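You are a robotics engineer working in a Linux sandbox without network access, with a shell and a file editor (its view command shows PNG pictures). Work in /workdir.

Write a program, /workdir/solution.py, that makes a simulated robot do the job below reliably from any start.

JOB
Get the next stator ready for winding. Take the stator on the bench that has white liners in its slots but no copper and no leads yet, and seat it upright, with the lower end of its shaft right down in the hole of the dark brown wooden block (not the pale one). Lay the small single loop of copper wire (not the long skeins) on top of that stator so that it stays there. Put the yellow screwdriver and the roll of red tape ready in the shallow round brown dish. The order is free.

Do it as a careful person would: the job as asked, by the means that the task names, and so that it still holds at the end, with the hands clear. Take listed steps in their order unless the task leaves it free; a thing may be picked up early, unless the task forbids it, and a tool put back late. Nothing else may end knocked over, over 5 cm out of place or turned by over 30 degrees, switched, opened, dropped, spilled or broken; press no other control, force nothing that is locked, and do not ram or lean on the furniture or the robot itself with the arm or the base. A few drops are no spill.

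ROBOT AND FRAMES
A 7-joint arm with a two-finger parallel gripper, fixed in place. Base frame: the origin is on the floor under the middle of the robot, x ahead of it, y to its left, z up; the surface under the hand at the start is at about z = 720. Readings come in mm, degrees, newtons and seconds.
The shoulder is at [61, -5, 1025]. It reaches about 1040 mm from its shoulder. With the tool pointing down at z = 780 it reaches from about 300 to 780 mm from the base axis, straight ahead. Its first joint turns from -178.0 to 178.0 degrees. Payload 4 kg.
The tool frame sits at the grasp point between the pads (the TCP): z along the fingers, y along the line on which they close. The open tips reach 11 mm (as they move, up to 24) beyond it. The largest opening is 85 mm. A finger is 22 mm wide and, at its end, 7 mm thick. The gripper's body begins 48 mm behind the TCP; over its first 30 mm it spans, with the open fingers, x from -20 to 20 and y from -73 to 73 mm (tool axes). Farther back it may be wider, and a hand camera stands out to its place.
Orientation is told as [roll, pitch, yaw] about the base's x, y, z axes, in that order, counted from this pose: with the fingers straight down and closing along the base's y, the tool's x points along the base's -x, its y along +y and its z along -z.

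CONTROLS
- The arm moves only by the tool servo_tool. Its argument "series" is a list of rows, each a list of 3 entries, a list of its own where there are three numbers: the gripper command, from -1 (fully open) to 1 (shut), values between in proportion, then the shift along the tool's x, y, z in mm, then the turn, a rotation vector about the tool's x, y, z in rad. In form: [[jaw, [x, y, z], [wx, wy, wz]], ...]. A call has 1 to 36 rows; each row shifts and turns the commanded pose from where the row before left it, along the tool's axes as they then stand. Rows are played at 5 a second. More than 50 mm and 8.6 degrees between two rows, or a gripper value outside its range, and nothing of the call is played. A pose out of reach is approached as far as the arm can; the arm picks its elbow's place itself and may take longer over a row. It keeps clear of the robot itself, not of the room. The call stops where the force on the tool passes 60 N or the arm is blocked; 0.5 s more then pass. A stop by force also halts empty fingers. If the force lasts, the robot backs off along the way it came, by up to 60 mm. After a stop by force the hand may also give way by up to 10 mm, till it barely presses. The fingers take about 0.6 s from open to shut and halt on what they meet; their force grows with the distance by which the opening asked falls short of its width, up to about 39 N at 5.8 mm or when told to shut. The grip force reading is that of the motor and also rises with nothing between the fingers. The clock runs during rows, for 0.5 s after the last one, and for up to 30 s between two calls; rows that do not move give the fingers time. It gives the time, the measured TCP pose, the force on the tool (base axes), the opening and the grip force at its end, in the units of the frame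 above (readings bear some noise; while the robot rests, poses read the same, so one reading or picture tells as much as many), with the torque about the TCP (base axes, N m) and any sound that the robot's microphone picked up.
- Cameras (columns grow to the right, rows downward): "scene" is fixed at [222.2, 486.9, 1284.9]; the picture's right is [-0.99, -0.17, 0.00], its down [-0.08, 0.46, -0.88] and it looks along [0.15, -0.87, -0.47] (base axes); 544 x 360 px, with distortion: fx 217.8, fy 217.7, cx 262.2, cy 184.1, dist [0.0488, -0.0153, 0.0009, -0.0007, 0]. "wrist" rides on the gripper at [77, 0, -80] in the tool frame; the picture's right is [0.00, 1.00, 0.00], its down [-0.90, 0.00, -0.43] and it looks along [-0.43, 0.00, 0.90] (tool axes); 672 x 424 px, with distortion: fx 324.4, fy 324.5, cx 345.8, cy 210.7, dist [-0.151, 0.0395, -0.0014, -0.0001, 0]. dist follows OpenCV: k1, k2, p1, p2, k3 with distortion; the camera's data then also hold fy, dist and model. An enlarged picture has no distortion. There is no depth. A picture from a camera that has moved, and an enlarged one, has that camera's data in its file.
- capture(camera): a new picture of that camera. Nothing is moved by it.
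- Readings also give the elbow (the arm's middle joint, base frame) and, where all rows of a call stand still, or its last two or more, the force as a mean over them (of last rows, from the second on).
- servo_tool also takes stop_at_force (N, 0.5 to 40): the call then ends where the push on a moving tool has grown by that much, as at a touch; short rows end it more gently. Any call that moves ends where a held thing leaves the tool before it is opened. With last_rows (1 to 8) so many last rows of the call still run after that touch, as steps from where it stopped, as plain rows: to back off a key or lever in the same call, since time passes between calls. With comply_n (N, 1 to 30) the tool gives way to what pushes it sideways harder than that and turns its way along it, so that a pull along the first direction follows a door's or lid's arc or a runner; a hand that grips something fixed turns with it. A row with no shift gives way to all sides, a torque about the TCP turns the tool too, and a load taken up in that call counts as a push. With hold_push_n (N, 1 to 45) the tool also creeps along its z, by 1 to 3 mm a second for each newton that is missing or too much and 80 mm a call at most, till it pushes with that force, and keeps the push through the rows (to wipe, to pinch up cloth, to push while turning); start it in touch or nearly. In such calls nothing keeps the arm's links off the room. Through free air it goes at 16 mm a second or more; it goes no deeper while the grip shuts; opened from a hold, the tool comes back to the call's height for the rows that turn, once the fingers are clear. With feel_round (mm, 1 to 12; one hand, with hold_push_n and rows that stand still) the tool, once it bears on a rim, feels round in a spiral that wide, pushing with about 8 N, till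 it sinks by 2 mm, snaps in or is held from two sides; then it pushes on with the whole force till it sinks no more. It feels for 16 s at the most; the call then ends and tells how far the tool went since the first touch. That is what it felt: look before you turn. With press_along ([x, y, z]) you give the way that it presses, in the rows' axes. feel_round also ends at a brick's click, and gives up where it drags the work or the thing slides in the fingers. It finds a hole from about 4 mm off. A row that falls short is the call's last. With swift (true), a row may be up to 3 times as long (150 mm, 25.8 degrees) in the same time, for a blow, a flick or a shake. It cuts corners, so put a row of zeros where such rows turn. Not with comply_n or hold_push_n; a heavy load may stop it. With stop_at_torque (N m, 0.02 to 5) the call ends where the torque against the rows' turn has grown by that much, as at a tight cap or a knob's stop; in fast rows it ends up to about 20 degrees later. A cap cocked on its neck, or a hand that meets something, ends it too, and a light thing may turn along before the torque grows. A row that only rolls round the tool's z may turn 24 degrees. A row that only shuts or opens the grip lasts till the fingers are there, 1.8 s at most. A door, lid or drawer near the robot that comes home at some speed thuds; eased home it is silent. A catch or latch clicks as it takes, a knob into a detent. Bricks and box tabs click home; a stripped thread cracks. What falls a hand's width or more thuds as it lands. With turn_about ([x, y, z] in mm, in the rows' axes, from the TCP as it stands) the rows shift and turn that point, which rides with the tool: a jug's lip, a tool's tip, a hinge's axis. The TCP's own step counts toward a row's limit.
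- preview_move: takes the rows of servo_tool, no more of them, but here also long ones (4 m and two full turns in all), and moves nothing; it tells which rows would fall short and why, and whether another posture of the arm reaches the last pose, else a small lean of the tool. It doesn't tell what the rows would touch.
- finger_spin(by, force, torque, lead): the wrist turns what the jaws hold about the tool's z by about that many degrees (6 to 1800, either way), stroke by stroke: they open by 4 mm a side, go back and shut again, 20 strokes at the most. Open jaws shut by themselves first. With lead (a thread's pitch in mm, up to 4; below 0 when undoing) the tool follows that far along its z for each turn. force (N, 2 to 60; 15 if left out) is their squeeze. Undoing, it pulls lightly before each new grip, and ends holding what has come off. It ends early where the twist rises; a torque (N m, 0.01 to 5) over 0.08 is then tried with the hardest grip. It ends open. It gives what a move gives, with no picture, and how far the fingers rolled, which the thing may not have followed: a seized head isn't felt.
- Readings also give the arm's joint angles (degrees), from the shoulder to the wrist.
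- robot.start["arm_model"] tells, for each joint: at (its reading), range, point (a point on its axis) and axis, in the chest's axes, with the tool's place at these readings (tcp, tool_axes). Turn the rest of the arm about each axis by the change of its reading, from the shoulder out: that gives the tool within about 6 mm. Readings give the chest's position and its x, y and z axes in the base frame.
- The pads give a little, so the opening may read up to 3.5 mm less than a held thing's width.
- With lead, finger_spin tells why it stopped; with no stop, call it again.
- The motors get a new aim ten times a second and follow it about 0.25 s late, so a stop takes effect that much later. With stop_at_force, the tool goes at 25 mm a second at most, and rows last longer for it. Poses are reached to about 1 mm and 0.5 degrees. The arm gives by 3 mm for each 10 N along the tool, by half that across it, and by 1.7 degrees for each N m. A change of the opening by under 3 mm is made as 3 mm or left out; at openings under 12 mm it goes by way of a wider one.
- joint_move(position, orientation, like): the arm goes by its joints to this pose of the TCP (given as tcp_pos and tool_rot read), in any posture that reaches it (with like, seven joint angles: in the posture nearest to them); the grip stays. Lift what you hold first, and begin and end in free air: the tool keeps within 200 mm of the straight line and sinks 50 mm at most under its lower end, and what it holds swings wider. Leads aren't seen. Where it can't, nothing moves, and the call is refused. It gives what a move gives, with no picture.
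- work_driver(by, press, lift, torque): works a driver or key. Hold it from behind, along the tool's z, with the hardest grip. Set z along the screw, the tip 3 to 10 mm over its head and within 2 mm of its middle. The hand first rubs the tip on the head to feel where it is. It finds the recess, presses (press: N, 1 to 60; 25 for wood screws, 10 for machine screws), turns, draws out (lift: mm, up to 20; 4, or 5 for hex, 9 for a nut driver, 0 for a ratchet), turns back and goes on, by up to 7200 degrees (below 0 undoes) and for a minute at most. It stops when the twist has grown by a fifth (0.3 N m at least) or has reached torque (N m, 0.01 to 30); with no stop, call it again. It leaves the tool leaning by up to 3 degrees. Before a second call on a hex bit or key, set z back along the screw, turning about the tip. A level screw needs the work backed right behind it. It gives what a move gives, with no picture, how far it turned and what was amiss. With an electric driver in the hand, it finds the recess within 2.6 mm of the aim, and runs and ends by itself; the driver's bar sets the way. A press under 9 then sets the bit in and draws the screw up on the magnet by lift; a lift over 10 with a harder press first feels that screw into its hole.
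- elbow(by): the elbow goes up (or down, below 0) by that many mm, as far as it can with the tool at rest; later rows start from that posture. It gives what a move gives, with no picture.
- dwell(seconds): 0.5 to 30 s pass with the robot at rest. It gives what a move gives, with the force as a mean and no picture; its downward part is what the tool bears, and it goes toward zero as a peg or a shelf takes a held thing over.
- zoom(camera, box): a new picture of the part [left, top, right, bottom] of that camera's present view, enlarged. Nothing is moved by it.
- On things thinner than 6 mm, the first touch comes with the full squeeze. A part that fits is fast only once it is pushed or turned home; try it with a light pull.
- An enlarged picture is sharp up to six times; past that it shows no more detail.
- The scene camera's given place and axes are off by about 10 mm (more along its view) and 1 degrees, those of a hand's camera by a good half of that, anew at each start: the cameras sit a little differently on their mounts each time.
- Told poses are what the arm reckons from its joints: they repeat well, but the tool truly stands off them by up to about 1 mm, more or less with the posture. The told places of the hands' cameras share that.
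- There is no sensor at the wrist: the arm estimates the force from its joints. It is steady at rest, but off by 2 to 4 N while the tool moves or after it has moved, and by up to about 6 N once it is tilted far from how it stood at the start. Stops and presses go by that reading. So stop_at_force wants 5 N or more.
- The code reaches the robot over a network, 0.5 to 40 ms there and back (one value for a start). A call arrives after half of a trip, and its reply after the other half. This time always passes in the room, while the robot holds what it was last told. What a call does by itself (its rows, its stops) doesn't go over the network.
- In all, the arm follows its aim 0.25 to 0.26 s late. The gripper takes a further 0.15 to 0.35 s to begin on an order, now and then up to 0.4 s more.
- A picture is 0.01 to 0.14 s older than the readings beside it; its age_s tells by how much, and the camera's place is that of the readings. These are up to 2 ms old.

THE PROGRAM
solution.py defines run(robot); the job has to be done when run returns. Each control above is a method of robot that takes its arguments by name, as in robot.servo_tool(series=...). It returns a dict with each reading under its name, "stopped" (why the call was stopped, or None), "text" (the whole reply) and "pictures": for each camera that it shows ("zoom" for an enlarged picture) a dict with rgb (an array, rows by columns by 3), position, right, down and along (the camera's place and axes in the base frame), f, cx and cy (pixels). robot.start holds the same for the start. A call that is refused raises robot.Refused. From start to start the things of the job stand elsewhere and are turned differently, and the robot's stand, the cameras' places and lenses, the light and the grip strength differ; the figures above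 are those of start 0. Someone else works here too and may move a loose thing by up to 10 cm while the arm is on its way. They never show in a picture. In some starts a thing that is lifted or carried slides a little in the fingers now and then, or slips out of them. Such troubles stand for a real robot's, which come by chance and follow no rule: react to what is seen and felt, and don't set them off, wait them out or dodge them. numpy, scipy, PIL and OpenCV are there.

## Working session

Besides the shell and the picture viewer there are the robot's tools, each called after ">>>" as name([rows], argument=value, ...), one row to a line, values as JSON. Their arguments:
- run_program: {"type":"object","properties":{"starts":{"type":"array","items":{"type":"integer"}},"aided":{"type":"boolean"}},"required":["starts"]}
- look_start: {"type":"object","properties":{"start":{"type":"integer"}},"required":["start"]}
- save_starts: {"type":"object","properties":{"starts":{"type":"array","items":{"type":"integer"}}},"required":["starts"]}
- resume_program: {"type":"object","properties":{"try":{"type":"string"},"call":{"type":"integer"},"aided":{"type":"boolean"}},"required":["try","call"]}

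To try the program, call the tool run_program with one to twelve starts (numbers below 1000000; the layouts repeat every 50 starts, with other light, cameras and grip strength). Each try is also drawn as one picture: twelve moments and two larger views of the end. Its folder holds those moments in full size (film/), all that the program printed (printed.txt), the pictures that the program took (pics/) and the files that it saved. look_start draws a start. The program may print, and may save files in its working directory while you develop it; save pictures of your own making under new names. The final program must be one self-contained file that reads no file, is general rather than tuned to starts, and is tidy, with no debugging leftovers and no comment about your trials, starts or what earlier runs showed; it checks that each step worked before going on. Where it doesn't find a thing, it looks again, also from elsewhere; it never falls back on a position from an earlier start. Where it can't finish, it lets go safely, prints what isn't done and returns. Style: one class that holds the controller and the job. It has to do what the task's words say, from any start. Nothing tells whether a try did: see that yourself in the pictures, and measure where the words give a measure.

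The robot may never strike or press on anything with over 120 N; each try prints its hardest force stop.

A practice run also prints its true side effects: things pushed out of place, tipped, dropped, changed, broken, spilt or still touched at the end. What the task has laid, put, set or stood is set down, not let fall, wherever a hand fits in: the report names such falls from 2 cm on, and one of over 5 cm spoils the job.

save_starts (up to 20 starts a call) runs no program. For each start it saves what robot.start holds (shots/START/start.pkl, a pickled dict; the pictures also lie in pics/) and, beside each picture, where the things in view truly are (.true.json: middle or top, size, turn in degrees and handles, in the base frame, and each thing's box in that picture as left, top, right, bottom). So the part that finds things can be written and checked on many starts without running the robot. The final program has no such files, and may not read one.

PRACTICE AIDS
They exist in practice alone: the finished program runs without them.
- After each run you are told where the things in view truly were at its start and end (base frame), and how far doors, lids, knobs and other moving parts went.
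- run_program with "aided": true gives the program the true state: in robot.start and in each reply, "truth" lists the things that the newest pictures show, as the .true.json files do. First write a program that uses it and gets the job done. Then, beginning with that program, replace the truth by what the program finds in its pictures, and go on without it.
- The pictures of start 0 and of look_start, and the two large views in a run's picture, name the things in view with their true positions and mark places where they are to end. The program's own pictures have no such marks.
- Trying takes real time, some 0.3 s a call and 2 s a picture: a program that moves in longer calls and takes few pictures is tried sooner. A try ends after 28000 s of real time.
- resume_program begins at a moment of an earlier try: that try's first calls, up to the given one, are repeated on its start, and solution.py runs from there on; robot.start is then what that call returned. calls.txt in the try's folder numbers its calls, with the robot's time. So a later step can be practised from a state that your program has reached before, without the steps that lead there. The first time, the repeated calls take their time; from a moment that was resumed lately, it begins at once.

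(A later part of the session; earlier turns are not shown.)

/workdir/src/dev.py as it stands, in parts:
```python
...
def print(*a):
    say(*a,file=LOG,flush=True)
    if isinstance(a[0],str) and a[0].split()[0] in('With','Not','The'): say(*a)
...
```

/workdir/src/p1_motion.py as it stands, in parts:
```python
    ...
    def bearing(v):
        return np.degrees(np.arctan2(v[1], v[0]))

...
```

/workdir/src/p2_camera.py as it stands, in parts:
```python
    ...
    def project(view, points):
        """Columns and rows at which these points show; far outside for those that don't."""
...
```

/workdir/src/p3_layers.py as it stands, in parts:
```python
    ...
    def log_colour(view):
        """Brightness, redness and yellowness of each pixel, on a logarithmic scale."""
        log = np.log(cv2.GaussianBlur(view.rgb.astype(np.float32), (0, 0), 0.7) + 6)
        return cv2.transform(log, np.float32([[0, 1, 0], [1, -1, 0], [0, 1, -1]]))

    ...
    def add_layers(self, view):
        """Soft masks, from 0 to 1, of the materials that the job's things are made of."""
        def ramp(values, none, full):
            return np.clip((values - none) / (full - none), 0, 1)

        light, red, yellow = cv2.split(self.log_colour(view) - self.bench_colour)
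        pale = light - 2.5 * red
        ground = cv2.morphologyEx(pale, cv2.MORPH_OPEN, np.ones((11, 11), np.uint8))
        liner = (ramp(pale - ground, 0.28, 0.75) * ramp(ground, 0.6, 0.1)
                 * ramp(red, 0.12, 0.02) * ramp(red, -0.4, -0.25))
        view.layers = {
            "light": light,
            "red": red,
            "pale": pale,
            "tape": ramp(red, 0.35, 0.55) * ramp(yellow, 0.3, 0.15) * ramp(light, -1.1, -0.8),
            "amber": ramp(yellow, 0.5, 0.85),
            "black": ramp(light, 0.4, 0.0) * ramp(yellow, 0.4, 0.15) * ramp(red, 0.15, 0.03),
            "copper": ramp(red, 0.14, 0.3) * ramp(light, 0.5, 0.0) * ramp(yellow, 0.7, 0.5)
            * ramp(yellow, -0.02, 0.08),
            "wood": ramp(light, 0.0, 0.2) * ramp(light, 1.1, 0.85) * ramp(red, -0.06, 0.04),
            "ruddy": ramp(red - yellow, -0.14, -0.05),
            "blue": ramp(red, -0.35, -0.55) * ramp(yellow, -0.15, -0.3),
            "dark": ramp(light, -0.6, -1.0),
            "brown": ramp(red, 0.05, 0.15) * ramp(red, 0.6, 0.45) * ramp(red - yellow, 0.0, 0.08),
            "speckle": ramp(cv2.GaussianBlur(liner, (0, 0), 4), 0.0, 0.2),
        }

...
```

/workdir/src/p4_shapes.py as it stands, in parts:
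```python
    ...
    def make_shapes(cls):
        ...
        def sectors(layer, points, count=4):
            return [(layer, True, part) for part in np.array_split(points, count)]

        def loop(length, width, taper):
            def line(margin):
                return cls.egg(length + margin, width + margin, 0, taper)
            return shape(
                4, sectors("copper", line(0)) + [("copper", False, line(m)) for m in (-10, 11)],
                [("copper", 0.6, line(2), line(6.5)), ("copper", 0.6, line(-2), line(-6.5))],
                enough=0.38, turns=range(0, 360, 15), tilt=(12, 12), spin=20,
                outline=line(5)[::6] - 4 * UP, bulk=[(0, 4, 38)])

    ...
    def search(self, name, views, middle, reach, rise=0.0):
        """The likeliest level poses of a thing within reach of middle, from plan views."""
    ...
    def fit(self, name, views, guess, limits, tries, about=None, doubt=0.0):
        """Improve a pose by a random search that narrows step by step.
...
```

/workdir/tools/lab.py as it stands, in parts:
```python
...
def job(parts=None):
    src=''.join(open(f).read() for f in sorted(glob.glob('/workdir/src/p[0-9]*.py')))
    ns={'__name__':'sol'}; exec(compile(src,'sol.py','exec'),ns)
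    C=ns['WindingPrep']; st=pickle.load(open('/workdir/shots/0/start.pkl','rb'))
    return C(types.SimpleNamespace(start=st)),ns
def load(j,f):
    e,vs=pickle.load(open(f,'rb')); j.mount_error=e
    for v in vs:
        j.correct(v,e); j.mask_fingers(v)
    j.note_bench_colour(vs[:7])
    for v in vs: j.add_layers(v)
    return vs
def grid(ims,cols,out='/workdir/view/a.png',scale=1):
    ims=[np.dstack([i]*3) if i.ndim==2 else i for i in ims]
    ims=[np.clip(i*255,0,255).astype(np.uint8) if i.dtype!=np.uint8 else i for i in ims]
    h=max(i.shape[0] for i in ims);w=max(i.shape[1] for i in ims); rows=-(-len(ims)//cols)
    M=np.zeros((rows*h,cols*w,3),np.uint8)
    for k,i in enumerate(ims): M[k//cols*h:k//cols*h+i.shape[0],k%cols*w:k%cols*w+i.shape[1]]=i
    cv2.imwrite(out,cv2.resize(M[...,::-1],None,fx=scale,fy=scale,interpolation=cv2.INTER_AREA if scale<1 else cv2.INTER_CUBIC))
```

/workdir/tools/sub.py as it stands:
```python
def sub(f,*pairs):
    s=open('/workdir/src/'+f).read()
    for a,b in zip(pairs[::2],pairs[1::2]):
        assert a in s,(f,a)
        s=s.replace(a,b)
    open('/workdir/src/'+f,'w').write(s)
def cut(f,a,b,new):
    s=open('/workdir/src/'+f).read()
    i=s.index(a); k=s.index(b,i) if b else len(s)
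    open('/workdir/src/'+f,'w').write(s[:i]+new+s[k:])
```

```bash
cd /workdir; cat tools/pick.py tools/lab.py; grep -v '^  #[0-9]* \(servo\|dwell\)' runs/031_start89/log.txt | sed -n 1,200p | cut -c1-170 | tail -50; python3 tools/pick.py 2 1 031_start89:21 031_start89:22 031_start89:23 031_start101:11
```

```text
import sys; sys.path.insert(0,'tools')
from lab import *
ims=[]
for a in sys.argv[3:]:
    r,k=a.split(':'); e,vs=pickle.load(open(glob.glob('runs/'+r)[0]+'/views.pkl','rb')); im=vs[int(k)].rgb.copy(); cv2.putText(im,a+' '+vs[int(k)].label,(5,20),0,0.7,(255,255,0),2); ims.append(im)
grid(ims,int(sys.argv[1]),scale=float(sys.argv[2]))
import sys,pickle,glob,time,types
import os; os.environ["OPENBLAS_NUM_THREADS"]="1"
import numpy as np,cv2; cv2.setNumThreads(1)
def job(parts=None):
    src=''.join(open(f).read() for f in sorted(glob.glob('/workdir/src/p[0-9]*.py')))
    ns={'__name__':'sol'}; exec(compile(src,'sol.py','exec'),ns)
    C=ns['WindingPrep']; st=pickle.load(open('/workdir/shots/0/start.pkl','rb'))
    return C(types.SimpleNamespace(start=st)),ns
def load(j,f):
    e,vs=pickle.load(open(f,'rb')); j.mount_error=e
    for v in vs:
        j.correct(v,e); j.mask_fingers(v)
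    j.note_bench_colour(vs[:7])
    for v in vs: j.add_layers(v)
    return vs
def grid(ims,cols,out='/workdir/view/a.png',scale=1):
    ims=[np.dstack([i]*3) if i.ndim==2 else i for i in ims]
    ims=[np.clip(i*255,0,255).astype(np.uint8) if i.dtype!=np.uint8 else i for i in ims]
    h=max(i.shape[0] for i in ims);w=max(i.shape[1] for i in ims); rows=-(-len(ims)//cols)
    M=np.zeros((rows*h,cols*w,3),np.uint8)
    for k,i in enumerate(ims): M[k//cols*h:k//cols*h+i.shape[0],k%cols*w:k%cols*w+i.shape[1]]=i
    cv2.imwrite(out,cv2.resize(M[...,::-1],None,fx=scale,fy=scale,interpolation=cv2.INTER_AREA if scale<1 else cv2.INTER_CUBIC))
  #189 LOOK 50 overlook
NOTE dish (array([ 319.1, -145. ,  760. ]), 'yaw 0 tilt 0.0 p0.68 e0.81')
NOTE screwdriver (array([ 322.9, -125.2,  742.5]), 'yaw -161 tilt 3.6 p0.72 e0.52')
CONFIRM screwdriver True 
  #192 LOOK 51 overlook
NOTE stator (array([429.2,  78.9, 785.1]), 'yaw -6 tilt 0.2 p0.85 e0.59')
CONFIRM stator True 
  #194 LOOK 52 overlook
NOTE stator (array([429.3,  78.9, 785.5]), 'yaw -6 tilt 0.3 p0.84 e0.56')
NOTE loop False
  #198 LOOK 53 look_over_bench
  #200 LOOK 54 look_over_bench
  #202 LOOK 55 look_over_bench
  #204 LOOK 56 look_over_bench
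  #206 LOOK 57 look_over_bench
NOTE loop False
NOTE loop False
NOTE loop False
NOTE loop False
NOTE loop False
NOTE loop (array([ 906.5, -235.8,  724. ]), 'yaw 40 tilt 0.0 p0.61 e0.40')
      truth thick copper skein [834.0, -306.0, 724.0] None None
      truth thin copper skein [835.0, -324.0, 728.0] None None
      truth thick copper skein [852.0, -331.0, 725.0] None None
      truth thin copper skein [872.0, -332.0, 725.0] None None
  #208 LOOK 58 overlook
NOTE loop False
With the loop: the loop is not to be found.
  #213 LOOK 59 overlook
NOTE stator (array([429.4,  78.9, 784.9]), 'yaw -6 tilt 0.2 p0.83 e0.58')
NOTE loop False
  #217 LOOK 60 look_over_bench
  #219 LOOK 61 look_over_bench
  #222 LOOK 62 look_over_bench
  #224 LOOK 63 look_over_bench
  #226 LOOK 64 look_over_bench
NOTE loop False
NOTE loop False
NOTE loop False
NOTE loop False
NOTE loop False
NOTE loop (array([ 906.7, -235.4,  724. ]), 'yaw 38 tilt 0.0 p0.65 e0.38')
      truth thick copper skein [834.0, -306.0, 724.0] None None
      truth thin copper skein [835.0, -324.0, 728.0] None None
      truth thick copper skein [852.0, -331.0, 725.0] None None
      truth thin copper skein [872.0, -332.0, 725.0] None None
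  #228 LOOK 65 overlook
NOTE loop False
With the loop: the loop is not to be found.
  #232 LOOK 66 overlook
```

View /workdir/view/a.png

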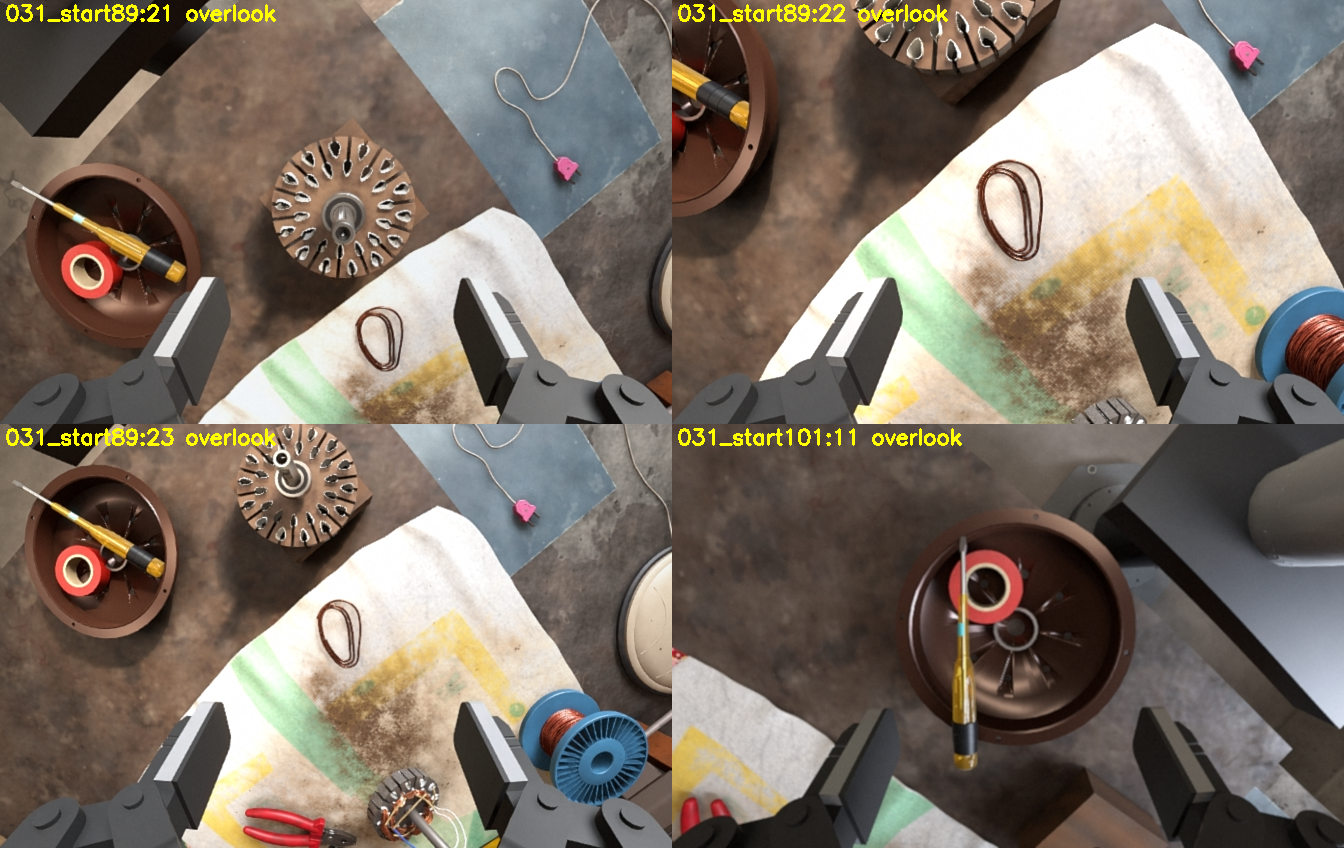

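```bash
cd /workdir; cat > /tmp/l1.py <<'E'
import sys; sys.path.insert(0,'/workdir/tools')
from lab import *
np.set_printoptions(precision=1,suppress=True)
j,ns=job(); vs=load(j,'runs/031_start89/views.pkl')
for k,v in enumerate(vs[:26]): print(k,v.label,v.truth.get('small copper coil',{}).get('centre'))
ims=[]
for k in (15,16,17,22,23):
    v=vs[k]; m=np.array(v.truth['small copper coil']['centre'],float)
    g=j.search('loop',[v],m,130); print(k,[(x.place,round(float(x.patches),2)) for x in g])
    sh=j.shapes['loop']
    for x in g:
        f=j.fit('loop',[v],x,[12,12,0,0,0,0,20],400); print('   ',f.place,f.patches,f.edges)
    c,r=j.project(v,m[None]); c,r=int(c[0]),int(r[0]); c=np.clip(c,80,590); r=np.clip(r,80,340)
    ims+= [v.rgb[r-80:r+80,c-80:c+80], v.layers['copper'][r-80:r+80,c-80:c+80]]
grid(ims,4,scale=2)
E
python3 /tmp/l1.py
```

```text
0 survey [714.0, -34.0, 723.0]
1 survey [714.0, -34.0, 723.0]
2 look_over_bench [714.0, -34.0, 723.0]
3 look_over_bench [714.0, -34.0, 723.0]
4 look_over_bench [714.0, -34.0, 723.0]
5 look_over_bench [714.0, -34.0, 723.0]
6 look_over_bench [714.0, -34.0, 723.0]
7 hover [714.0, -34.0, 723.0]
8 hover [714.0, -34.0, 723.0]
9 overlook [714.0, -34.0, 723.0]
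10 hover [714.0, -34.0, 723.0]
11 hover [714.0, -34.0, 723.0]
12 overlook [714.0, -34.0, 723.0]
13 overlook [714.0, -34.0, 723.0]
14 hover [714.0, -34.0, 723.0]
15 draw_stator_out [714.0, -34.0, 723.0]
16 hover [714.0, -34.0, 723.0]
17 seat_stator [714.0, -34.0, 723.0]
18 overlook [714.0, -34.0, 723.0]
19 hover [714.0, -34.0, 723.0]
20 squeeze_loop [713.0, -34.0, 790.0]
21 overlook [581.0, 6.0, 724.0]
22 overlook [581.0, 6.0, 724.0]
23 overlook [581.0, 6.0, 724.0]
24 look_over_bench [581.0, 6.0, 724.0]
25 look_over_bench [581.0, 6.0, 724.0]
15 [(array([716.5, -34. , 724. ]), 0.78), (array([ 844., -114.,  724.]), 0.58), (array([839. , -86.5, 724. ]), 0.55)]
    [714.1 -33.1 724. ] 0.8136097 0.60131943
    [ 843.8 -113.3  724. ] 0.5586556 0.2987724
    [839.9 -88.  724. ] 0.49096474 0.26315707
16 [(array([714., -34., 724.]), 0.84), (array([689. , -41.5, 724. ]), 0.35)]
    [713.7 -34.5 724. ] 0.83900553 0.654717
    [693.6 -46.2 724. ] 0.342339 0.19648515
17 []
22 [(array([578.5,   6. , 724. ]), 0.35)]
    [577.    6.9 724. ] 0.28782317 0.23988613
23 []
```

View /workdir/view/a.png

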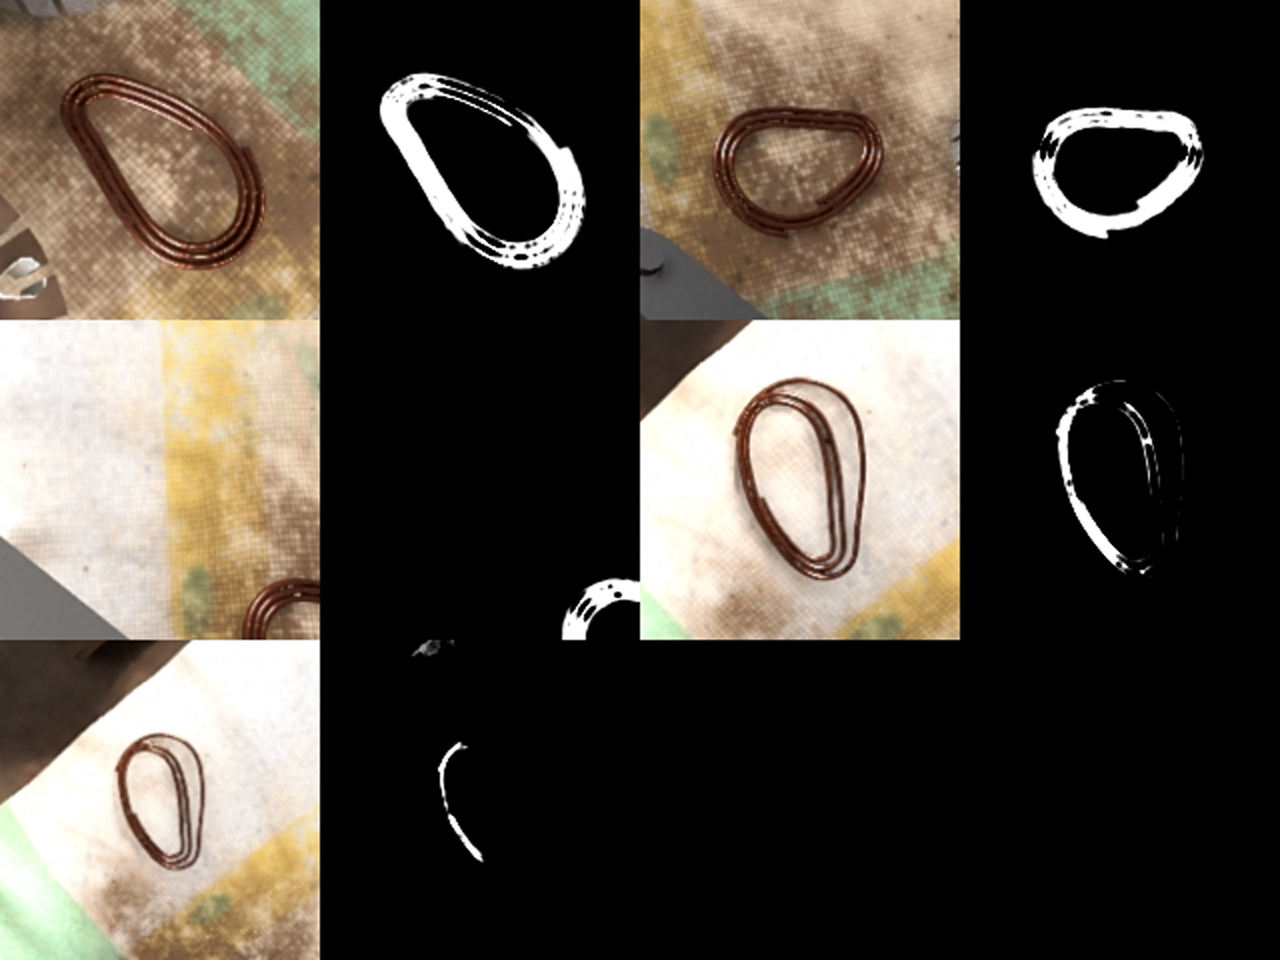

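```bash
cd /workdir; cat tools/fp.py; cat tools/diag.py; ls runs/*/views.pkl | wc -l; ls runs/*/views.pkl | tr '\n' ' '; cat > /tmp/l2.py <<'E'
import sys; sys.path.insert(0,'/workdir/tools')
from lab import *
np.set_printoptions(precision=2,suppress=True,linewidth=200)
j,ns=job(); vs=load(j,'runs/031_start89/views.pkl')
for k in (22,23):
    v=vs[k]; m=np.array(v.truth['small copper coil']['centre'],float)
    c,r=j.project(v,m[None]); c,r=int(c[0]),int(r[0])
    L=j.log_colour(v)-j.bench_colour
    print(L[r,c-36:c+36].T)
E
python3 /tmp/l2.py
```

```text
# false positives: every candidate of every finder, in survey views and single views
import sys; sys.path.insert(0,'/workdir/tools')
from diag import *
M=ns['BENCH_MIDDLE']; names=sys.argv[2].split(','); P={}
def cands(n,V,m,r,rise=0):
    sh=j.shapes[n]; free=rise>0 or n=='stator'; lim=np.r_[12,12,free*np.r_[5,sh.tilt,0],sh.spin]
    F=[j.fit(n,V,g,lim,3000 if n=='stator' else 400) for g in j.search(n,V,m,r,rise)]
    return [j.fit(n,V,f,lim/4,300) for f in F]
for r in sorted(glob.glob('/workdir/runs/'+sys.argv[1]+'*')):
    vs=load(j,r+'/views.pkl'); T={}
    for v in vs[:7]: T.update(v.truth)
    for n in names:
        if TN[n] not in T: continue
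        c=true_pose(n,S(truth=T)).place
        for tag,V in [('all',vs[:7])]+[(str(k),[vs[k]]) for k in map(int,sys.argv[3:])]:
            F=cands(n,V,M,500); good=[f for f in F if j.apart(f.place,c)<15]
            bad=[f for f in F if j.apart(f.place,c)>=15 and f.patches>0.35 and f.edges>0.2]
            if tag=='all': P.setdefault(n,[]).append(max([(f.edges,f.patches) for f in good],default=(0,0)))
            if bad or (tag=='all' and not good): print(r[-11:],n,tag,'good',['p%.2f e%.2f'%(f.patches,f.edges) for f in good][:1],'bad',[(f.place[:2].round(),'p%.2f e%.2f'%(f.patches,f.edges)) for f in bad])
    for n in ('spool','wound stator'):
        if 'stator' in names: print('   ',n,[(g.place[:2].round(),round(float(g.patches),2)) for g in j.search(n,vs[:7],M,500)][:2])
for n,a in P.items(): print(n,len(a),'e',np.percentile(np.array(a)[:,0],[0,5,25,50]),'p',np.percentile(np.array(a)[:,1],[0,5,25,50]))
import sys,re; sys.path.insert(0,'/workdir/tools')
from lab import *
np.set_printoptions(precision=2,suppress=True,linewidth=170)
j,ns=job(); S=types.SimpleNamespace
TN={'tape':'insulating tape','screwdriver':'taped screwdriver','loop':'small copper coil','block':'dark varnishing stand','dish':'ceiling fan cover','stator':'lined stator'}
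def cases(pattern,names):
    for r in sorted(glob.glob('/workdir/runs/'+pattern+'*')):
        pairs=[]; k=None; started=False
        for l in open(r+'/log.txt'):
            if l.startswith('CAL'): started=True
            m=re.search(r'LOOK (\d+)',l)
            if m: k=int(m[1])
            if l.startswith('NOTE') and started and l.split()[1] in names: pairs.append((k,l.split()[1]))
        if not pairs: continue
        vs=load(j,r+'/views.pkl')
        for k,n in pairs:
            v=vs[k]
            if TN[n] in v.truth: yield r.split('/')[-1],k,n,v
def true_pose(n,v):
    t=v.truth[TN[n]]; c=np.array(t['centre'],float); R=j.turned('z',t.get('yaw') or 0)
    if n=='stator':
        if t['tilt']>5:
            b=np.array(v.truth['stator bearing']['centre']); return S(place=c+[-3.4,6,-17],rot=j.swing(np.array([0,0,1.]),j.unit([0.18,-0.27,0.95])).as_matrix())
        return S(place=c-[0,0,17.5],rot=np.eye(3))
    off={'tape':[0,0,10],'screwdriver':[-34,0,0 if c[2]<740 else -7],'loop':[0,0,1],'block':[0,0,23],'dish':[0,0,20]}[n]
    return S(place=c+R@off,rot=R)
def shares(n,v,f):
    out=[]
    for layer,shows,p in j.shapes[n].patches:
        a=np.concatenate(j.sample(v,v.layers[layer],(f.place+p@f.rot.T)[None])).T; s=(a[:,0]*a[:,1]).sum()/(a[:,1].sum()+.15*len(a)); out.append('%s%s%.2f'%(layer[:3],'+' if shows else '-',s if shows else 1-s))
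    return ' '.join(out)
if __name__=='__main__':
    P={}
    for r,k,n,v in cases(sys.argv[1],sys.argv[2].split(',')):
        g=true_pose(n,v); sh=j.shapes[n]; j.held=None
        lim=np.r_[5,5,5*(n not in('dish','block')),np.array(sh.tilt)*0.7,0,max(sh.spin,180*(n=='loop'))]
        f=j.fit(n,[v],g,lim,2000); P.setdefault(n,[]).append((f.patches,f.edges))
        if f.patches<float(sys.argv[3]) or f.edges<float(sys.argv[4]): print(r[1:],k,v.label[:5],v.held and v.held.name,n,'p%.2f e%.2f'%(f.patches,f.edges),shares(n,v,f))
    for n,a in P.items(): print(n,len(a),'p',np.percentile(np.array(a)[:,0],[0,5,25,50]),'e',np.percentile(np.array(a)[:,1],[0,5,25,50]))
89
runs/010_start1/views.pkl runs/010_start13/views.pkl runs/010_start3/views.pkl runs/010_start5/views.pkl runs/010_start6/views.pkl runs/010_start9/views.pkl runs/011_start1/views.pkl runs/012_start1/views.pkl runs/013_start1/views.pkl runs/014_start0/views.pkl runs/014_start2/views.pkl runs/014_start3/views.pkl runs/014_start4/views.pkl runs/014_start5/views.pkl runs/014_start6/views.pkl runs/015_start10/views.pkl runs/015_start11/views.pkl runs/015_start12/views.pkl runs/015_start13/views.pkl runs/015_start6/views.pkl runs/015_start7/views.pkl runs/015_start8/views.pkl runs/015_start9/views.pkl runs/016_start14/views.pkl runs/016_start15/views.pkl runs/016_start16/views.pkl runs/016_start17/views.pkl runs/016_start18/views.pkl runs/016_start19/views.pkl runs/016_start20/views.pkl runs/016_start21/views.pkl runs/016_start22/views.pkl runs/016_start23/views.pkl runs/016_start24/views.pkl runs/016_start25/views.pkl runs/019_start15/views.pkl runs/019_start18/views.pkl runs/019_start23/views.pkl runs/019_start26/views.pkl runs/019_start27/views.pkl runs/019_start38/views.pkl runs/020_start26/views.pkl runs/020_start29/views.pkl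 runs/020_start30/views.pkl runs/020_start31/views.pkl runs/020_start32/views.pkl runs/020_start33/views.pkl runs/020_start34/views.pkl runs/020_start36/views.pkl runs/020_start37/views.pkl runs/020_start39/views.pkl runs/021_start28/views.pkl runs/021_start31/views.pkl runs/021_start33/views.pkl runs/021_start35/views.pkl runs/021_start50/views.pkl runs/021_start51/views.pkl runs/022_start133/views.pkl runs/022_start33/views.pkl runs/022_start52/views.pkl runs/022_start54/views.pkl runs/022_start81/views.pkl runs/022_start83/views.pkl runs/023_start53/views.pkl runs/023_start55/views.pkl runs/023_start56/views.pkl runs/023_start57/views.pkl runs/023_start58/views.pkl runs/023_start59/views.pkl runs/024_start60/views.pkl runs/024_start61/views.pkl runs/024_start62/views.pkl runs/024_start63/views.pkl runs/024_start64/views.pkl runs/024_start65/views.pkl runs/025_start66/views.pkl runs/025_start67/views.pkl runs/025_start68/views.pkl runs/025_start69/views.pkl runs/025_start70/views.pkl runs/025_start71/views.pkl runs/028_start73/views.pkl runs/029_start74/views.pkl runs/031_start100/views.pkl runs/031_start101/views.pkl runs/031_start86/views.pkl runs/031_start87/views.pkl runs/031_start88/views.pkl runs/031_start89/views.pkl [[ 1.12  1.09  0.98  0.78  0.62  0.57  0.45  0.03 -0.29 -0.19  0.01 -0.1   0.12  0.65  0.97  1.03  1.02  1.03  1.05  1.07  1.08  1.09  1.1   1.11  1.12  1.12  1.11  1.12  1.13  1.13  1.13  1.11
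   1.1   1.11  1.11  1.1   1.07  1.06  1.06  1.06  1.06  1.06  1.06  1.04  1.01  0.99  0.99  0.94  0.7   0.21 -0.17 -0.09  0.17  0.23 -0.07 -0.41 -0.03  0.61  0.93  1.    1.01  1.01  0.99  0.98
   0.93  0.68  0.11 -0.21  0.43  0.95  1.06  1.05]
 [-0.18 -0.16 -0.14 -0.12 -0.1  -0.08 -0.02  0.14  0.3   0.27  0.19  0.22  0.13 -0.03 -0.11 -0.13 -0.14 -0.14 -0.14 -0.15 -0.15 -0.15 -0.16 -0.17 -0.17 -0.17 -0.17 -0.18 -0.19 -0.19 -0.18 -0.17
  -0.17 -0.17 -0.17 -0.16 -0.15 -0.15 -0.14 -0.15 -0.15 -0.15 -0.14 -0.14 -0.14 -0.14 -0.13 -0.12 -0.06  0.07  0.21  0.14  0.01 -0.01  0.08  0.22  0.09 -0.07 -0.13 -0.15 -0.15 -0.15 -0.15 -0.15
  -0.13 -0.08  0.06  0.15 -0.04 -0.13 -0.16 -0.16]
 [-0.1  -0.09 -0.09 -0.07 -0.06 -0.06 -0.05  0.02  0.11  0.08  0.03  0.06  0.01 -0.06 -0.09 -0.09 -0.09 -0.09 -0.1  -0.1  -0.1  -0.11 -0.1  -0.1  -0.1  -0.1  -0.1  -0.1  -0.1  -0.1  -0.1  -0.1
  -0.1  -0.1  -0.1  -0.1  -0.1  -0.1  -0.1  -0.1  -0.1  -0.1  -0.1  -0.1  -0.1  -0.1  -0.1  -0.1  -0.08 -0.01  0.06  0.02 -0.05 -0.06 -0.03  0.04 -0.03 -0.1  -0.11 -0.12 -0.11 -0.11 -0.11 -0.11
  -0.11 -0.09 -0.03  0.02 -0.08 -0.12 -0.13 -0.13]]
[[ 1.15  1.15  1.15  1.15  1.15  1.15  1.15  1.15  1.15  1.15  1.14  1.12  1.07  1.03  1.01  0.9   0.57  0.07 -0.22 -0.06  0.53  0.94  1.06  1.07  1.07  1.08  1.09  1.1   1.1   1.11  1.12  1.12
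   1.11  1.1   1.1   1.09  1.07  1.05  1.05  1.06  1.06  1.05  1.04  0.99  0.72  0.17  0.03  0.29  0.22  0.05  0.47  0.86  0.97  0.99  0.97  0.84  0.44  0.24  0.68  0.95  1.01  1.02  1.03  1.05
   1.06  1.07  1.07  1.07  1.08  1.08  1.08  1.08]
 [-0.21 -0.21 -0.21 -0.21 -0.21 -0.21 -0.21 -0.21 -0.21 -0.21 -0.2  -0.18 -0.16 -0.15 -0.13 -0.11 -0.03  0.12  0.24  0.16 -0.02 -0.11 -0.14 -0.15 -0.16 -0.16 -0.16 -0.17 -0.17 -0.17 -0.17 -0.17
  -0.17 -0.17 -0.17 -0.16 -0.16 -0.15 -0.15 -0.16 -0.16 -0.15 -0.14 -0.13 -0.08  0.04  0.07  0.    0.02  0.06 -0.05 -0.12 -0.15 -0.16 -0.15 -0.12 -0.03  0.01 -0.08 -0.14 -0.16 -0.16 -0.17 -0.17
  -0.17 -0.17 -0.17 -0.18 -0.18 -0.18 -0.18 -0.18]
 [-0.16 -0.16 -0.16 -0.16 -0.15 -0.15 -0.15 -0.14 -0.14 -0.13 -0.12 -0.11 -0.1  -0.09 -0.09 -0.08 -0.05  0.03  0.1   0.06 -0.05 -0.09 -0.1  -0.1  -0.11 -0.11 -0.11 -0.11 -0.11 -0.11 -0.11 -0.11
  -0.11 -0.11 -0.11 -0.1  -0.11 -0.11 -0.11 -0.11 -0.1  -0.1  -0.1  -0.1  -0.09 -0.04 -0.02 -0.06 -0.06 -0.04 -0.08 -0.11 -0.11 -0.11 -0.11 -0.11 -0.08 -0.06 -0.1  -0.12 -0.13 -0.12 -0.12 -0.12
  -0.12 -0.13 -0.13 -0.13 -0.14 -0.14 -0.14 -0.14]]
```

```bash
cd /workdir; cp -r src /tmp/src_030; python3 - <<'E'
import sys; sys.path.insert(0,'/workdir/tools')
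from sub import *
sub('src/p3_layers.py','''        ground = cv2.morphologyEx(pale, cv2.MORPH_OPEN, np.ones((11, 11), np.uint8))
''','''        around = np.ones((11, 11), np.uint8)
        ground = cv2.morphologyEx(pale, cv2.MORPH_OPEN, around)
''','''        view.layers = {
''','''        copper = (ramp(red, 0.14, 0.3) * ramp(light, 0.5, 0.0)
                  * ramp(yellow, 0.7, 0.5) * ramp(yellow, -0.02, 0.08))
        bright = cv2.morphologyEx(light, cv2.MORPH_CLOSE, around)
        strand = (ramp(bright, 0.6, 0.85) * ramp(bright - light, 0.3, 0.7)
                  * ramp(cv2.morphologyEx(red, cv2.MORPH_TOPHAT, around), 0.08, 0.18))
        view.layers = {
''','''            "copper": ramp(red, 0.14, 0.3) * ramp(light, 0.5, 0.0) * ramp(yellow, 0.7, 0.5)
            * ramp(yellow, -0.02, 0.08),
''','''            "copper": copper,
            "wire": np.maximum(copper, strand),
''')
sub('src/p4_shapes.py','''                4, sectors("copper", line(0)) + [("copper", False, line(m)) for m in (-10, 11)],
                [("copper", 0.6, line(2), line(6.5)), ("copper", 0.6, line(-2), line(-6.5))],
''','''                4, sectors("wire", line(0)) + [("wire", False, line(m)) for m in (-10, 11)],
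                [("wire", 0.6, line(2), line(6.5)), ("wire", 0.6, line(-2), line(-6.5))],
''')
E
sed -i "s/layers\['copper'\]/layers['wire']/; s/for k in (15,16,17,22,23)/for k in (15,16,21,22,23,24)/; /for k,v in enumerate/d" /tmp/l1.py; python3 /tmp/l1.py
```

```text
15 [(array([716.5, -34. , 724. ]), 0.78), (array([ 844., -114.,  724.]), 0.58), (array([839. , -86.5, 724. ]), 0.55)]
    [714.1 -33.1 724. ] 0.8136097 0.60131943
    [ 843.8 -113.3  724. ] 0.5586556 0.2987724
    [839.9 -88.  724. ] 0.49096474 0.26315707Traceback (most recent call last):
  File "<stdin>", line 3, in <module>
  File "/workdir/tools/sub.py", line 2, in sub
    s=open('/workdir/src/'+f).read()
      ~~~~^^^^^^^^^^^^^^^^^^^
FileNotFoundError: [Errno 2] No such file or directory: '/workdir/src/src/p3_layers.py'
Traceback (most recent call last):
  File "/tmp/l1.py", line 13, in <module>
    ims+= [v.rgb[r-80:r+80,c-80:c+80], v.layers['wire'][r-80:r+80,c-80:c+80]]
                                       ~~~~~~~~^^^^^^^^
KeyError: 'wire'
```

View /workdir/view/a.png

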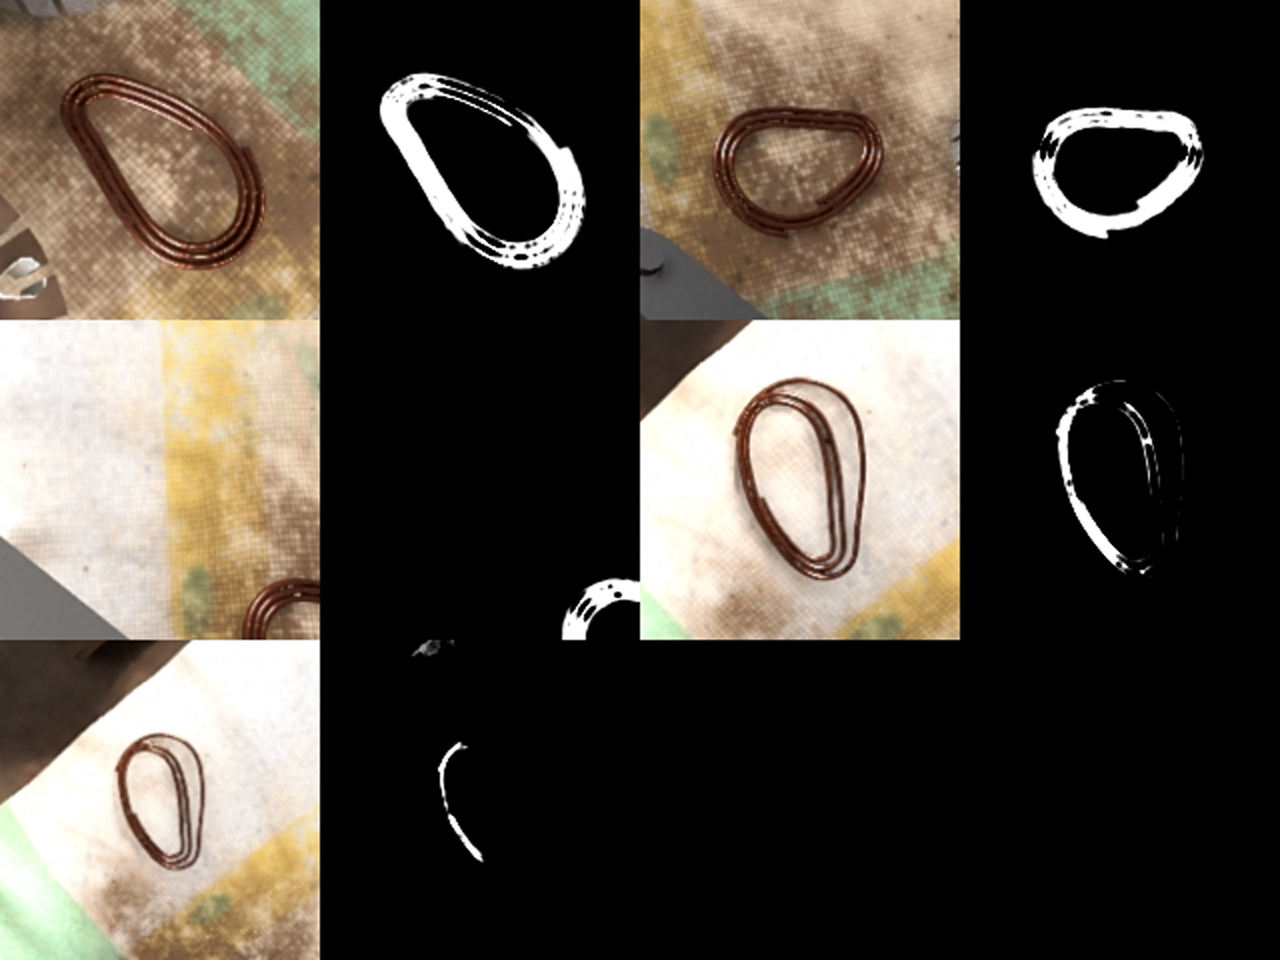

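```bash
cd /workdir; python3 - <<'E'
import sys; sys.path.insert(0,'/workdir/tools')
from sub import *
sub('p3_layers.py','''        ground = cv2.morphologyEx(pale, cv2.MORPH_OPEN, np.ones((11, 11), np.uint8))
''','''        around = np.ones((11, 11), np.uint8)
        ground = cv2.morphologyEx(pale, cv2.MORPH_OPEN, around)
''','''        view.layers = {
''','''        copper = (ramp(red, 0.14, 0.3) * ramp(light, 0.5, 0.0)
                  * ramp(yellow, 0.7, 0.5) * ramp(yellow, -0.02, 0.08))
        bright = cv2.morphologyEx(light, cv2.MORPH_CLOSE, around)
        strand = (ramp(bright, 0.6, 0.85) * ramp(bright - light, 0.3, 0.7)
                  * ramp(cv2.morphologyEx(red, cv2.MORPH_TOPHAT, around), 0.08, 0.18))
        view.layers = {
''','''            "copper": ramp(red, 0.14, 0.3) * ramp(light, 0.5, 0.0) * ramp(yellow, 0.7, 0.5)
            * ramp(yellow, -0.02, 0.08),
''','''            "copper": copper,
            "wire": np.maximum(copper, strand),
''')
sub('p4_shapes.py','''                4, sectors("copper", line(0)) + [("copper", False, line(m)) for m in (-10, 11)],
                [("copper", 0.6, line(2), line(6.5)), ("copper", 0.6, line(-2), line(-6.5))],
''','''                4, sectors("wire", line(0)) + [("wire", False, line(m)) for m in (-10, 11)],
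                [("wire", 0.6, line(2), line(6.5)), ("wire", 0.6, line(-2), line(-6.5))],
''')
E
python3 /tmp/l1.py && python3 -c "
import cv2; i=cv2.imread('view/a.png'); cv2.imwrite('view/a.png',cv2.resize(i,None,fx=.7,fy=.7,interpolation=cv2.INTER_AREA))"
```

```text
15 [(array([716.5, -34. , 724. ]), 0.78), (array([ 844., -114.,  724.]), 0.57), (array([839. , -86.5, 724. ]), 0.56)]
    [714.1 -33.2 724. ] 0.8127896 0.6037178
    [ 843.7 -113.3  724. ] 0.5595224 0.2955447
    [839.9 -87.6 724. ] 0.51193815 0.26253715
16 [(array([714., -34., 724.]), 0.84), (array([689. , -41.5, 724. ]), 0.35)]
    [713.7 -34.5 724. ] 0.83900553 0.654717
    [693.6 -46.2 724. ] 0.342339 0.19648515
21 [(array([581. ,   3.5, 724. ]), 0.55)]
    [581.    3.4 724. ] 0.57562774 0.35754842
22 [(array([576.,   6., 724.]), 0.59)]
    [578.5   6.5 724. ] 0.6076985 0.3449079
23 [(array([581.,   1., 724.]), 0.55)]
    [581.4   2.6 724. ] 0.57422626 0.32615846
24 [(array([578.5,   3.5, 724. ]), 0.6)]
    [579.1   3.6 724. ] 0.5718921 0.36647683
```

View /workdir/view/a.png

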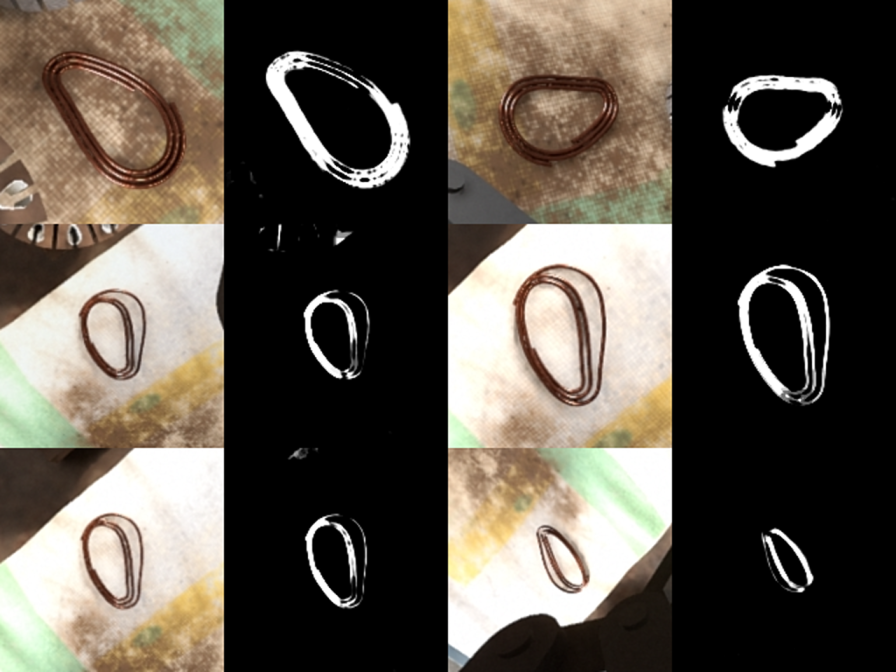

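```bash
cd /workdir; cat > /tmp/l3.py <<'E'
import sys; sys.path.insert(0,'/workdir/tools')
from lab import *
np.set_printoptions(precision=1,suppress=True)
j,ns=job(); vs=load(j,'runs/031_start89/views.pkl')
for k in (19,21,22,23,24):
    v=vs[k]; m=np.array(v.truth['small copper coil']['centre'],float)
    for n in ('loop','squeezed loop'):
        for x in j.search(n,[v],m,130):
            f=j.fit(n,[v],x,[12,12,0,0,0,0,20],400); print(k,n,f.place,'p%.2f e%.2f'%(f.patches,f.edges),round(j.bearing(f.rot[:,0])))
E
python3 /tmp/l3.py; time python3 tools/fp.py 02[45] loop 2 4 5 2>&1 | cut -c1-200
```

```text
19 loop [714.1 -34.2 724. ] p0.89 e0.66 0
19 loop [700.2 -35.7 724. ] p0.57 e0.28 -179
19 squeezed loop [716.6 -38.7 724. ] p0.59 e0.22 10
19 squeezed loop [693.6 -28.6 724. ] p0.32 e0.17 10
21 loop [581.    3.3 724. ] p0.57 e0.36 -25
21 squeezed loop [579.6   1.9 724. ] p0.66 e0.40 -23
21 squeezed loop [515.2  42.2 724. ] p0.35 e0.17 136
21 squeezed loop [560.3  17.  724. ] p0.33 e0.17 127
22 loop [578.4   6.6 724. ] p0.61 e0.35 167
22 squeezed loop [582.3   0.6 724. ] p0.54 e0.34 -22
22 squeezed loop [518.2  40.8 724. ] p0.36 e0.14 -48
22 squeezed loop [568.5  10.4 724. ] p0.39 e0.17 140
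23 loop [581.5   2.6 724. ] p0.58 e0.33 -25
23 squeezed loop [581.    1.1 724. ] p0.64 e0.41 -23
24 loop [579.3   3.7 724. ] p0.56 e0.37 167
24 squeezed loop [579.6   1.2 724. ] p0.67 e0.44 -22
24 squeezed loop [589.   -3.9 724. ] p0.53 e0.31 -15
024_start60 loop all good ['p0.83 e0.68'] bad [(array([ 806., -425.]), 'p0.66 e0.25'), (array([ 911., -236.]), 'p0.65 e0.30')]
024_start60 loop 2 good ['p0.74 e0.58'] bad [(array([ 870., -286.]), 'p0.65 e0.30'), (array([ 286., -179.]), 'p0.67 e0.26')]
024_start60 loop 4 good ['p0.76 e0.65'] bad [(array([ 877., -293.]), 'p0.65 e0.24')]
024_start60 loop 5 good ['p0.77 e0.67'] bad [(array([1038., -329.]), 'p0.64 e0.26'), (array([ 895., -271.]), 'p0.66 e0.27')]
024_start61 loop all good ['p0.82 e0.66'] bad [(array([ 807., -371.]), 'p0.64 e0.21')]
024_start61 loop 2 good ['p0.74 e0.59'] bad [(array([ 811., -374.]), 'p0.67 e0.26'), (array([ 873., -231.]), 'p0.65 e0.32')]
024_start61 loop 4 good ['p0.75 e0.62'] bad [(array([ 809., -375.]), 'p0.67 e0.21'), (array([ 783., -362.]), 'p0.69 e0.28')]
024_start61 loop 5 good ['p0.74 e0.61'] bad [(array([ 866., -251.]), 'p0.71 e0.34'), (array([ 815., -362.]), 'p0.73 e0.31')]
024_start62 loop 2 good ['p0.76 e0.60'] bad [(array([ 890., -270.]), 'p0.62 e0.21'), (array([ 873., -291.]), 'p0.64 e0.22')]
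024_start62 loop 4 good ['p0.75 e0.64'] bad [(array([ 884., -293.]), 'p0.64 e0.28'), (array([ 363., -220.]), 'p0.67 e0.22')]
024_start62 loop 5 good ['p0.76 e0.62'] bad [(array([ 849., -354.]), 'p0.68 e0.27'), (array([ 873., -304.]), 'p0.68 e0.21')]
024_start63 loop all good ['p0.78 e0.63'] bad [(array([ 815., -363.]), 'p0.65 e0.21'), (array([ 783., -362.]), 'p0.64 e0.22')]
024_start63 loop 2 good ['p0.78 e0.59'] bad [(array([ 878., -229.]), 'p0.69 e0.25'), (array([ 813., -373.]), 'p0.63 e0.24')]
024_start63 loop 4 good ['p0.68 e0.56'] bad [(array([ 808., -371.]), 'p0.62 e0.27'), (array([ 783., -362.]), 'p0.64 e0.26')]
024_start63 loop 5 good ['p0.72 e0.60'] bad [(array([ 816., -361.]), 'p0.72 e0.27'), (array([ 869., -251.]), 'p0.68 e0.26')]
024_start64 loop all good ['p0.78 e0.63'] bad [(array([ 816., -415.]), 'p0.66 e0.20'), (array([ 788., -426.]), 'p0.63 e0.21')]
024_start64 loop 2 good ['p0.73 e0.58'] bad [(array([ 874., -284.]), 'p0.65 e0.26')]
024_start64 loop 4 good ['p0.71 e0.59'] bad [(array([ 846., -345.]), 'p0.62 e0.24'), (array([ 368., -177.]), 'p0.64 e0.22')]
024_start64 loop 5 good ['p0.76 e0.62'] bad [(array([ 835., -368.]), 'p0.73 e0.21'), (array([ 866., -304.]), 'p0.71 e0.31')]
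024_start65 loop all good ['p0.82 e0.66'] bad [(array([ 804., -323.]), 'p0.70 e0.25')]
024_start65 loop 2 good [] bad [(array([ 812., -325.]), 'p0.66 e0.28'), (array([ 867., -189.]), 'p0.54 e0.22')]
024_start65 loop 4 good ['p0.74 e0.62'] bad [(array([ 809., -326.]), 'p0.69 e0.26'), (array([ 876., -194.]), 'p0.68 e0.36')]
024_start65 loop 5 good ['p0.76 e0.65'] bad [(array([ 866., -202.]), 'p0.71 e0.31'), (array([ 807., -324.]), 'p0.65 e0.24')]
025_start66 loop 2 good ['p0.75 e0.59'] bad [(array([ 879., -278.]), 'p0.70 e0.22'), (array([ 809., -425.]), 'p0.63 e0.23')]
025_start66 loop 4 good ['p0.76 e0.64'] bad [(array([ 838., -360.]), 'p0.65 e0.23'), (array([ 402., -213.]), 'p0.66 e0.25')]
025_start66 loop 5 good ['p0.73 e0.64'] bad [(array([ 832., -379.]), 'p0.67 e0.22'), (array([ 862., -302.]), 'p0.66 e0.22')]
025_start67 loop all good ['p0.80 e0.64'] bad [(array([ 944., -468.]), 'p0.68 e0.25')]
025_start67 loop 2 good ['p0.73 e0.58'] bad [(array([ 879., -283.]), 'p0.64 e0.25'), (array([ 807., -422.]), 'p0.61 e0.23')]
025_start67 loop 4 good ['p0.75 e0.62'] bad [(array([ 835., -364.]), 'p0.65 e0.25'), (array([ 890., -279.]), 'p0.63 e0.29')]
025_start67 loop 5 good ['p0.75 e0.62'] bad [(array([ 840., -359.]), 'p0.72 e0.30'), (array([ 867., -300.]), 'p0.71 e0.30')]
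025_start68 loop 2 good ['p0.77 e0.64'] bad [(array([ 874., -280.]), 'p0.72 e0.25'), (array([ 266., -280.]), 'p0.64 e0.25')]
025_start68 loop 4 good ['p0.81 e0.67'] bad [(array([ 882., -287.]), 'p0.66 e0.25'), (array([ 837., -359.]), 'p0.65 e0.25')]
025_start68 loop 5 good ['p0.79 e0.66'] bad [(array([ 864., -302.]), 'p0.71 e0.28'), (array([ 835., -368.]), 'p0.65 e0.23')]
025_start69 loop all good ['p0.84 e0.66'] bad [(array([1062.,  251.]), 'p0.66 e0.27'), (array([ 896., -266.]), 'p0.65 e0.21')]
025_start69 loop 2 good ['p0.77 e0.62'] bad [(array([ 872., -282.]), 'p0.64 e0.23'), (array([ 802., -426.]), 'p0.64 e0.22')]
025_start69 loop 4 good ['p0.76 e0.65'] bad [(array([ 876., -293.]), 'p0.65 e0.25')]
025_start69 loop 5 good ['p0.81 e0.68'] bad [(array([ 867., -296.]), 'p0.68 e0.23'), (array([ 836., -357.]), 'p0.68 e0.20')]
025_start70 loop all good ['p0.85 e0.69'] bad [(array([ 817., -415.]), 'p0.71 e0.23')]
025_start70 loop 2 good ['p0.78 e0.61'] bad [(array([ 820., -418.]), 'p0.66 e0.22')]
025_start70 loop 4 good ['p0.80 e0.67'] bad [(array([ 839., -363.]), 'p0.61 e0.25'), (array([ 867., -301.]), 'p0.70 e0.30')]
025_start70 loop 5 good ['p0.78 e0.64'] bad [(array([ 833., -378.]), 'p0.70 e0.26'), (array([1040., -329.]), 'p0.68 e0.31')]
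025_start71 loop all good ['p0.81 e0.68'] bad [(array([ 805., -425.]), 'p0.68 e0.21')]
025_start71 loop 2 good ['p0.76 e0.59'] bad [(array([ 877., -277.]), 'p0.64 e0.23'), (array([ 314., -115.]), 'p0.66 e0.21')]
025_start71 loop 4 good ['p0.73 e0.61'] bad [(array([ 402., -125.]), 'p0.66 e0.26'), (array([ 817., -329.]), 'p0.64 e0.25')]
025_start71 loop 5 good ['p0.77 e0.64'] bad [(array([ 829., -382.]), 'p0.67 e0.22'), (array([ 898., -264.]), 'p0.69 e0.33')]
loop 12 e [0.63 0.63 0.66 0.67] p [0.78 0.78 0.8  0.82]
real	3m37.295s
user	3m30.963s
sys	0m0.962s
```

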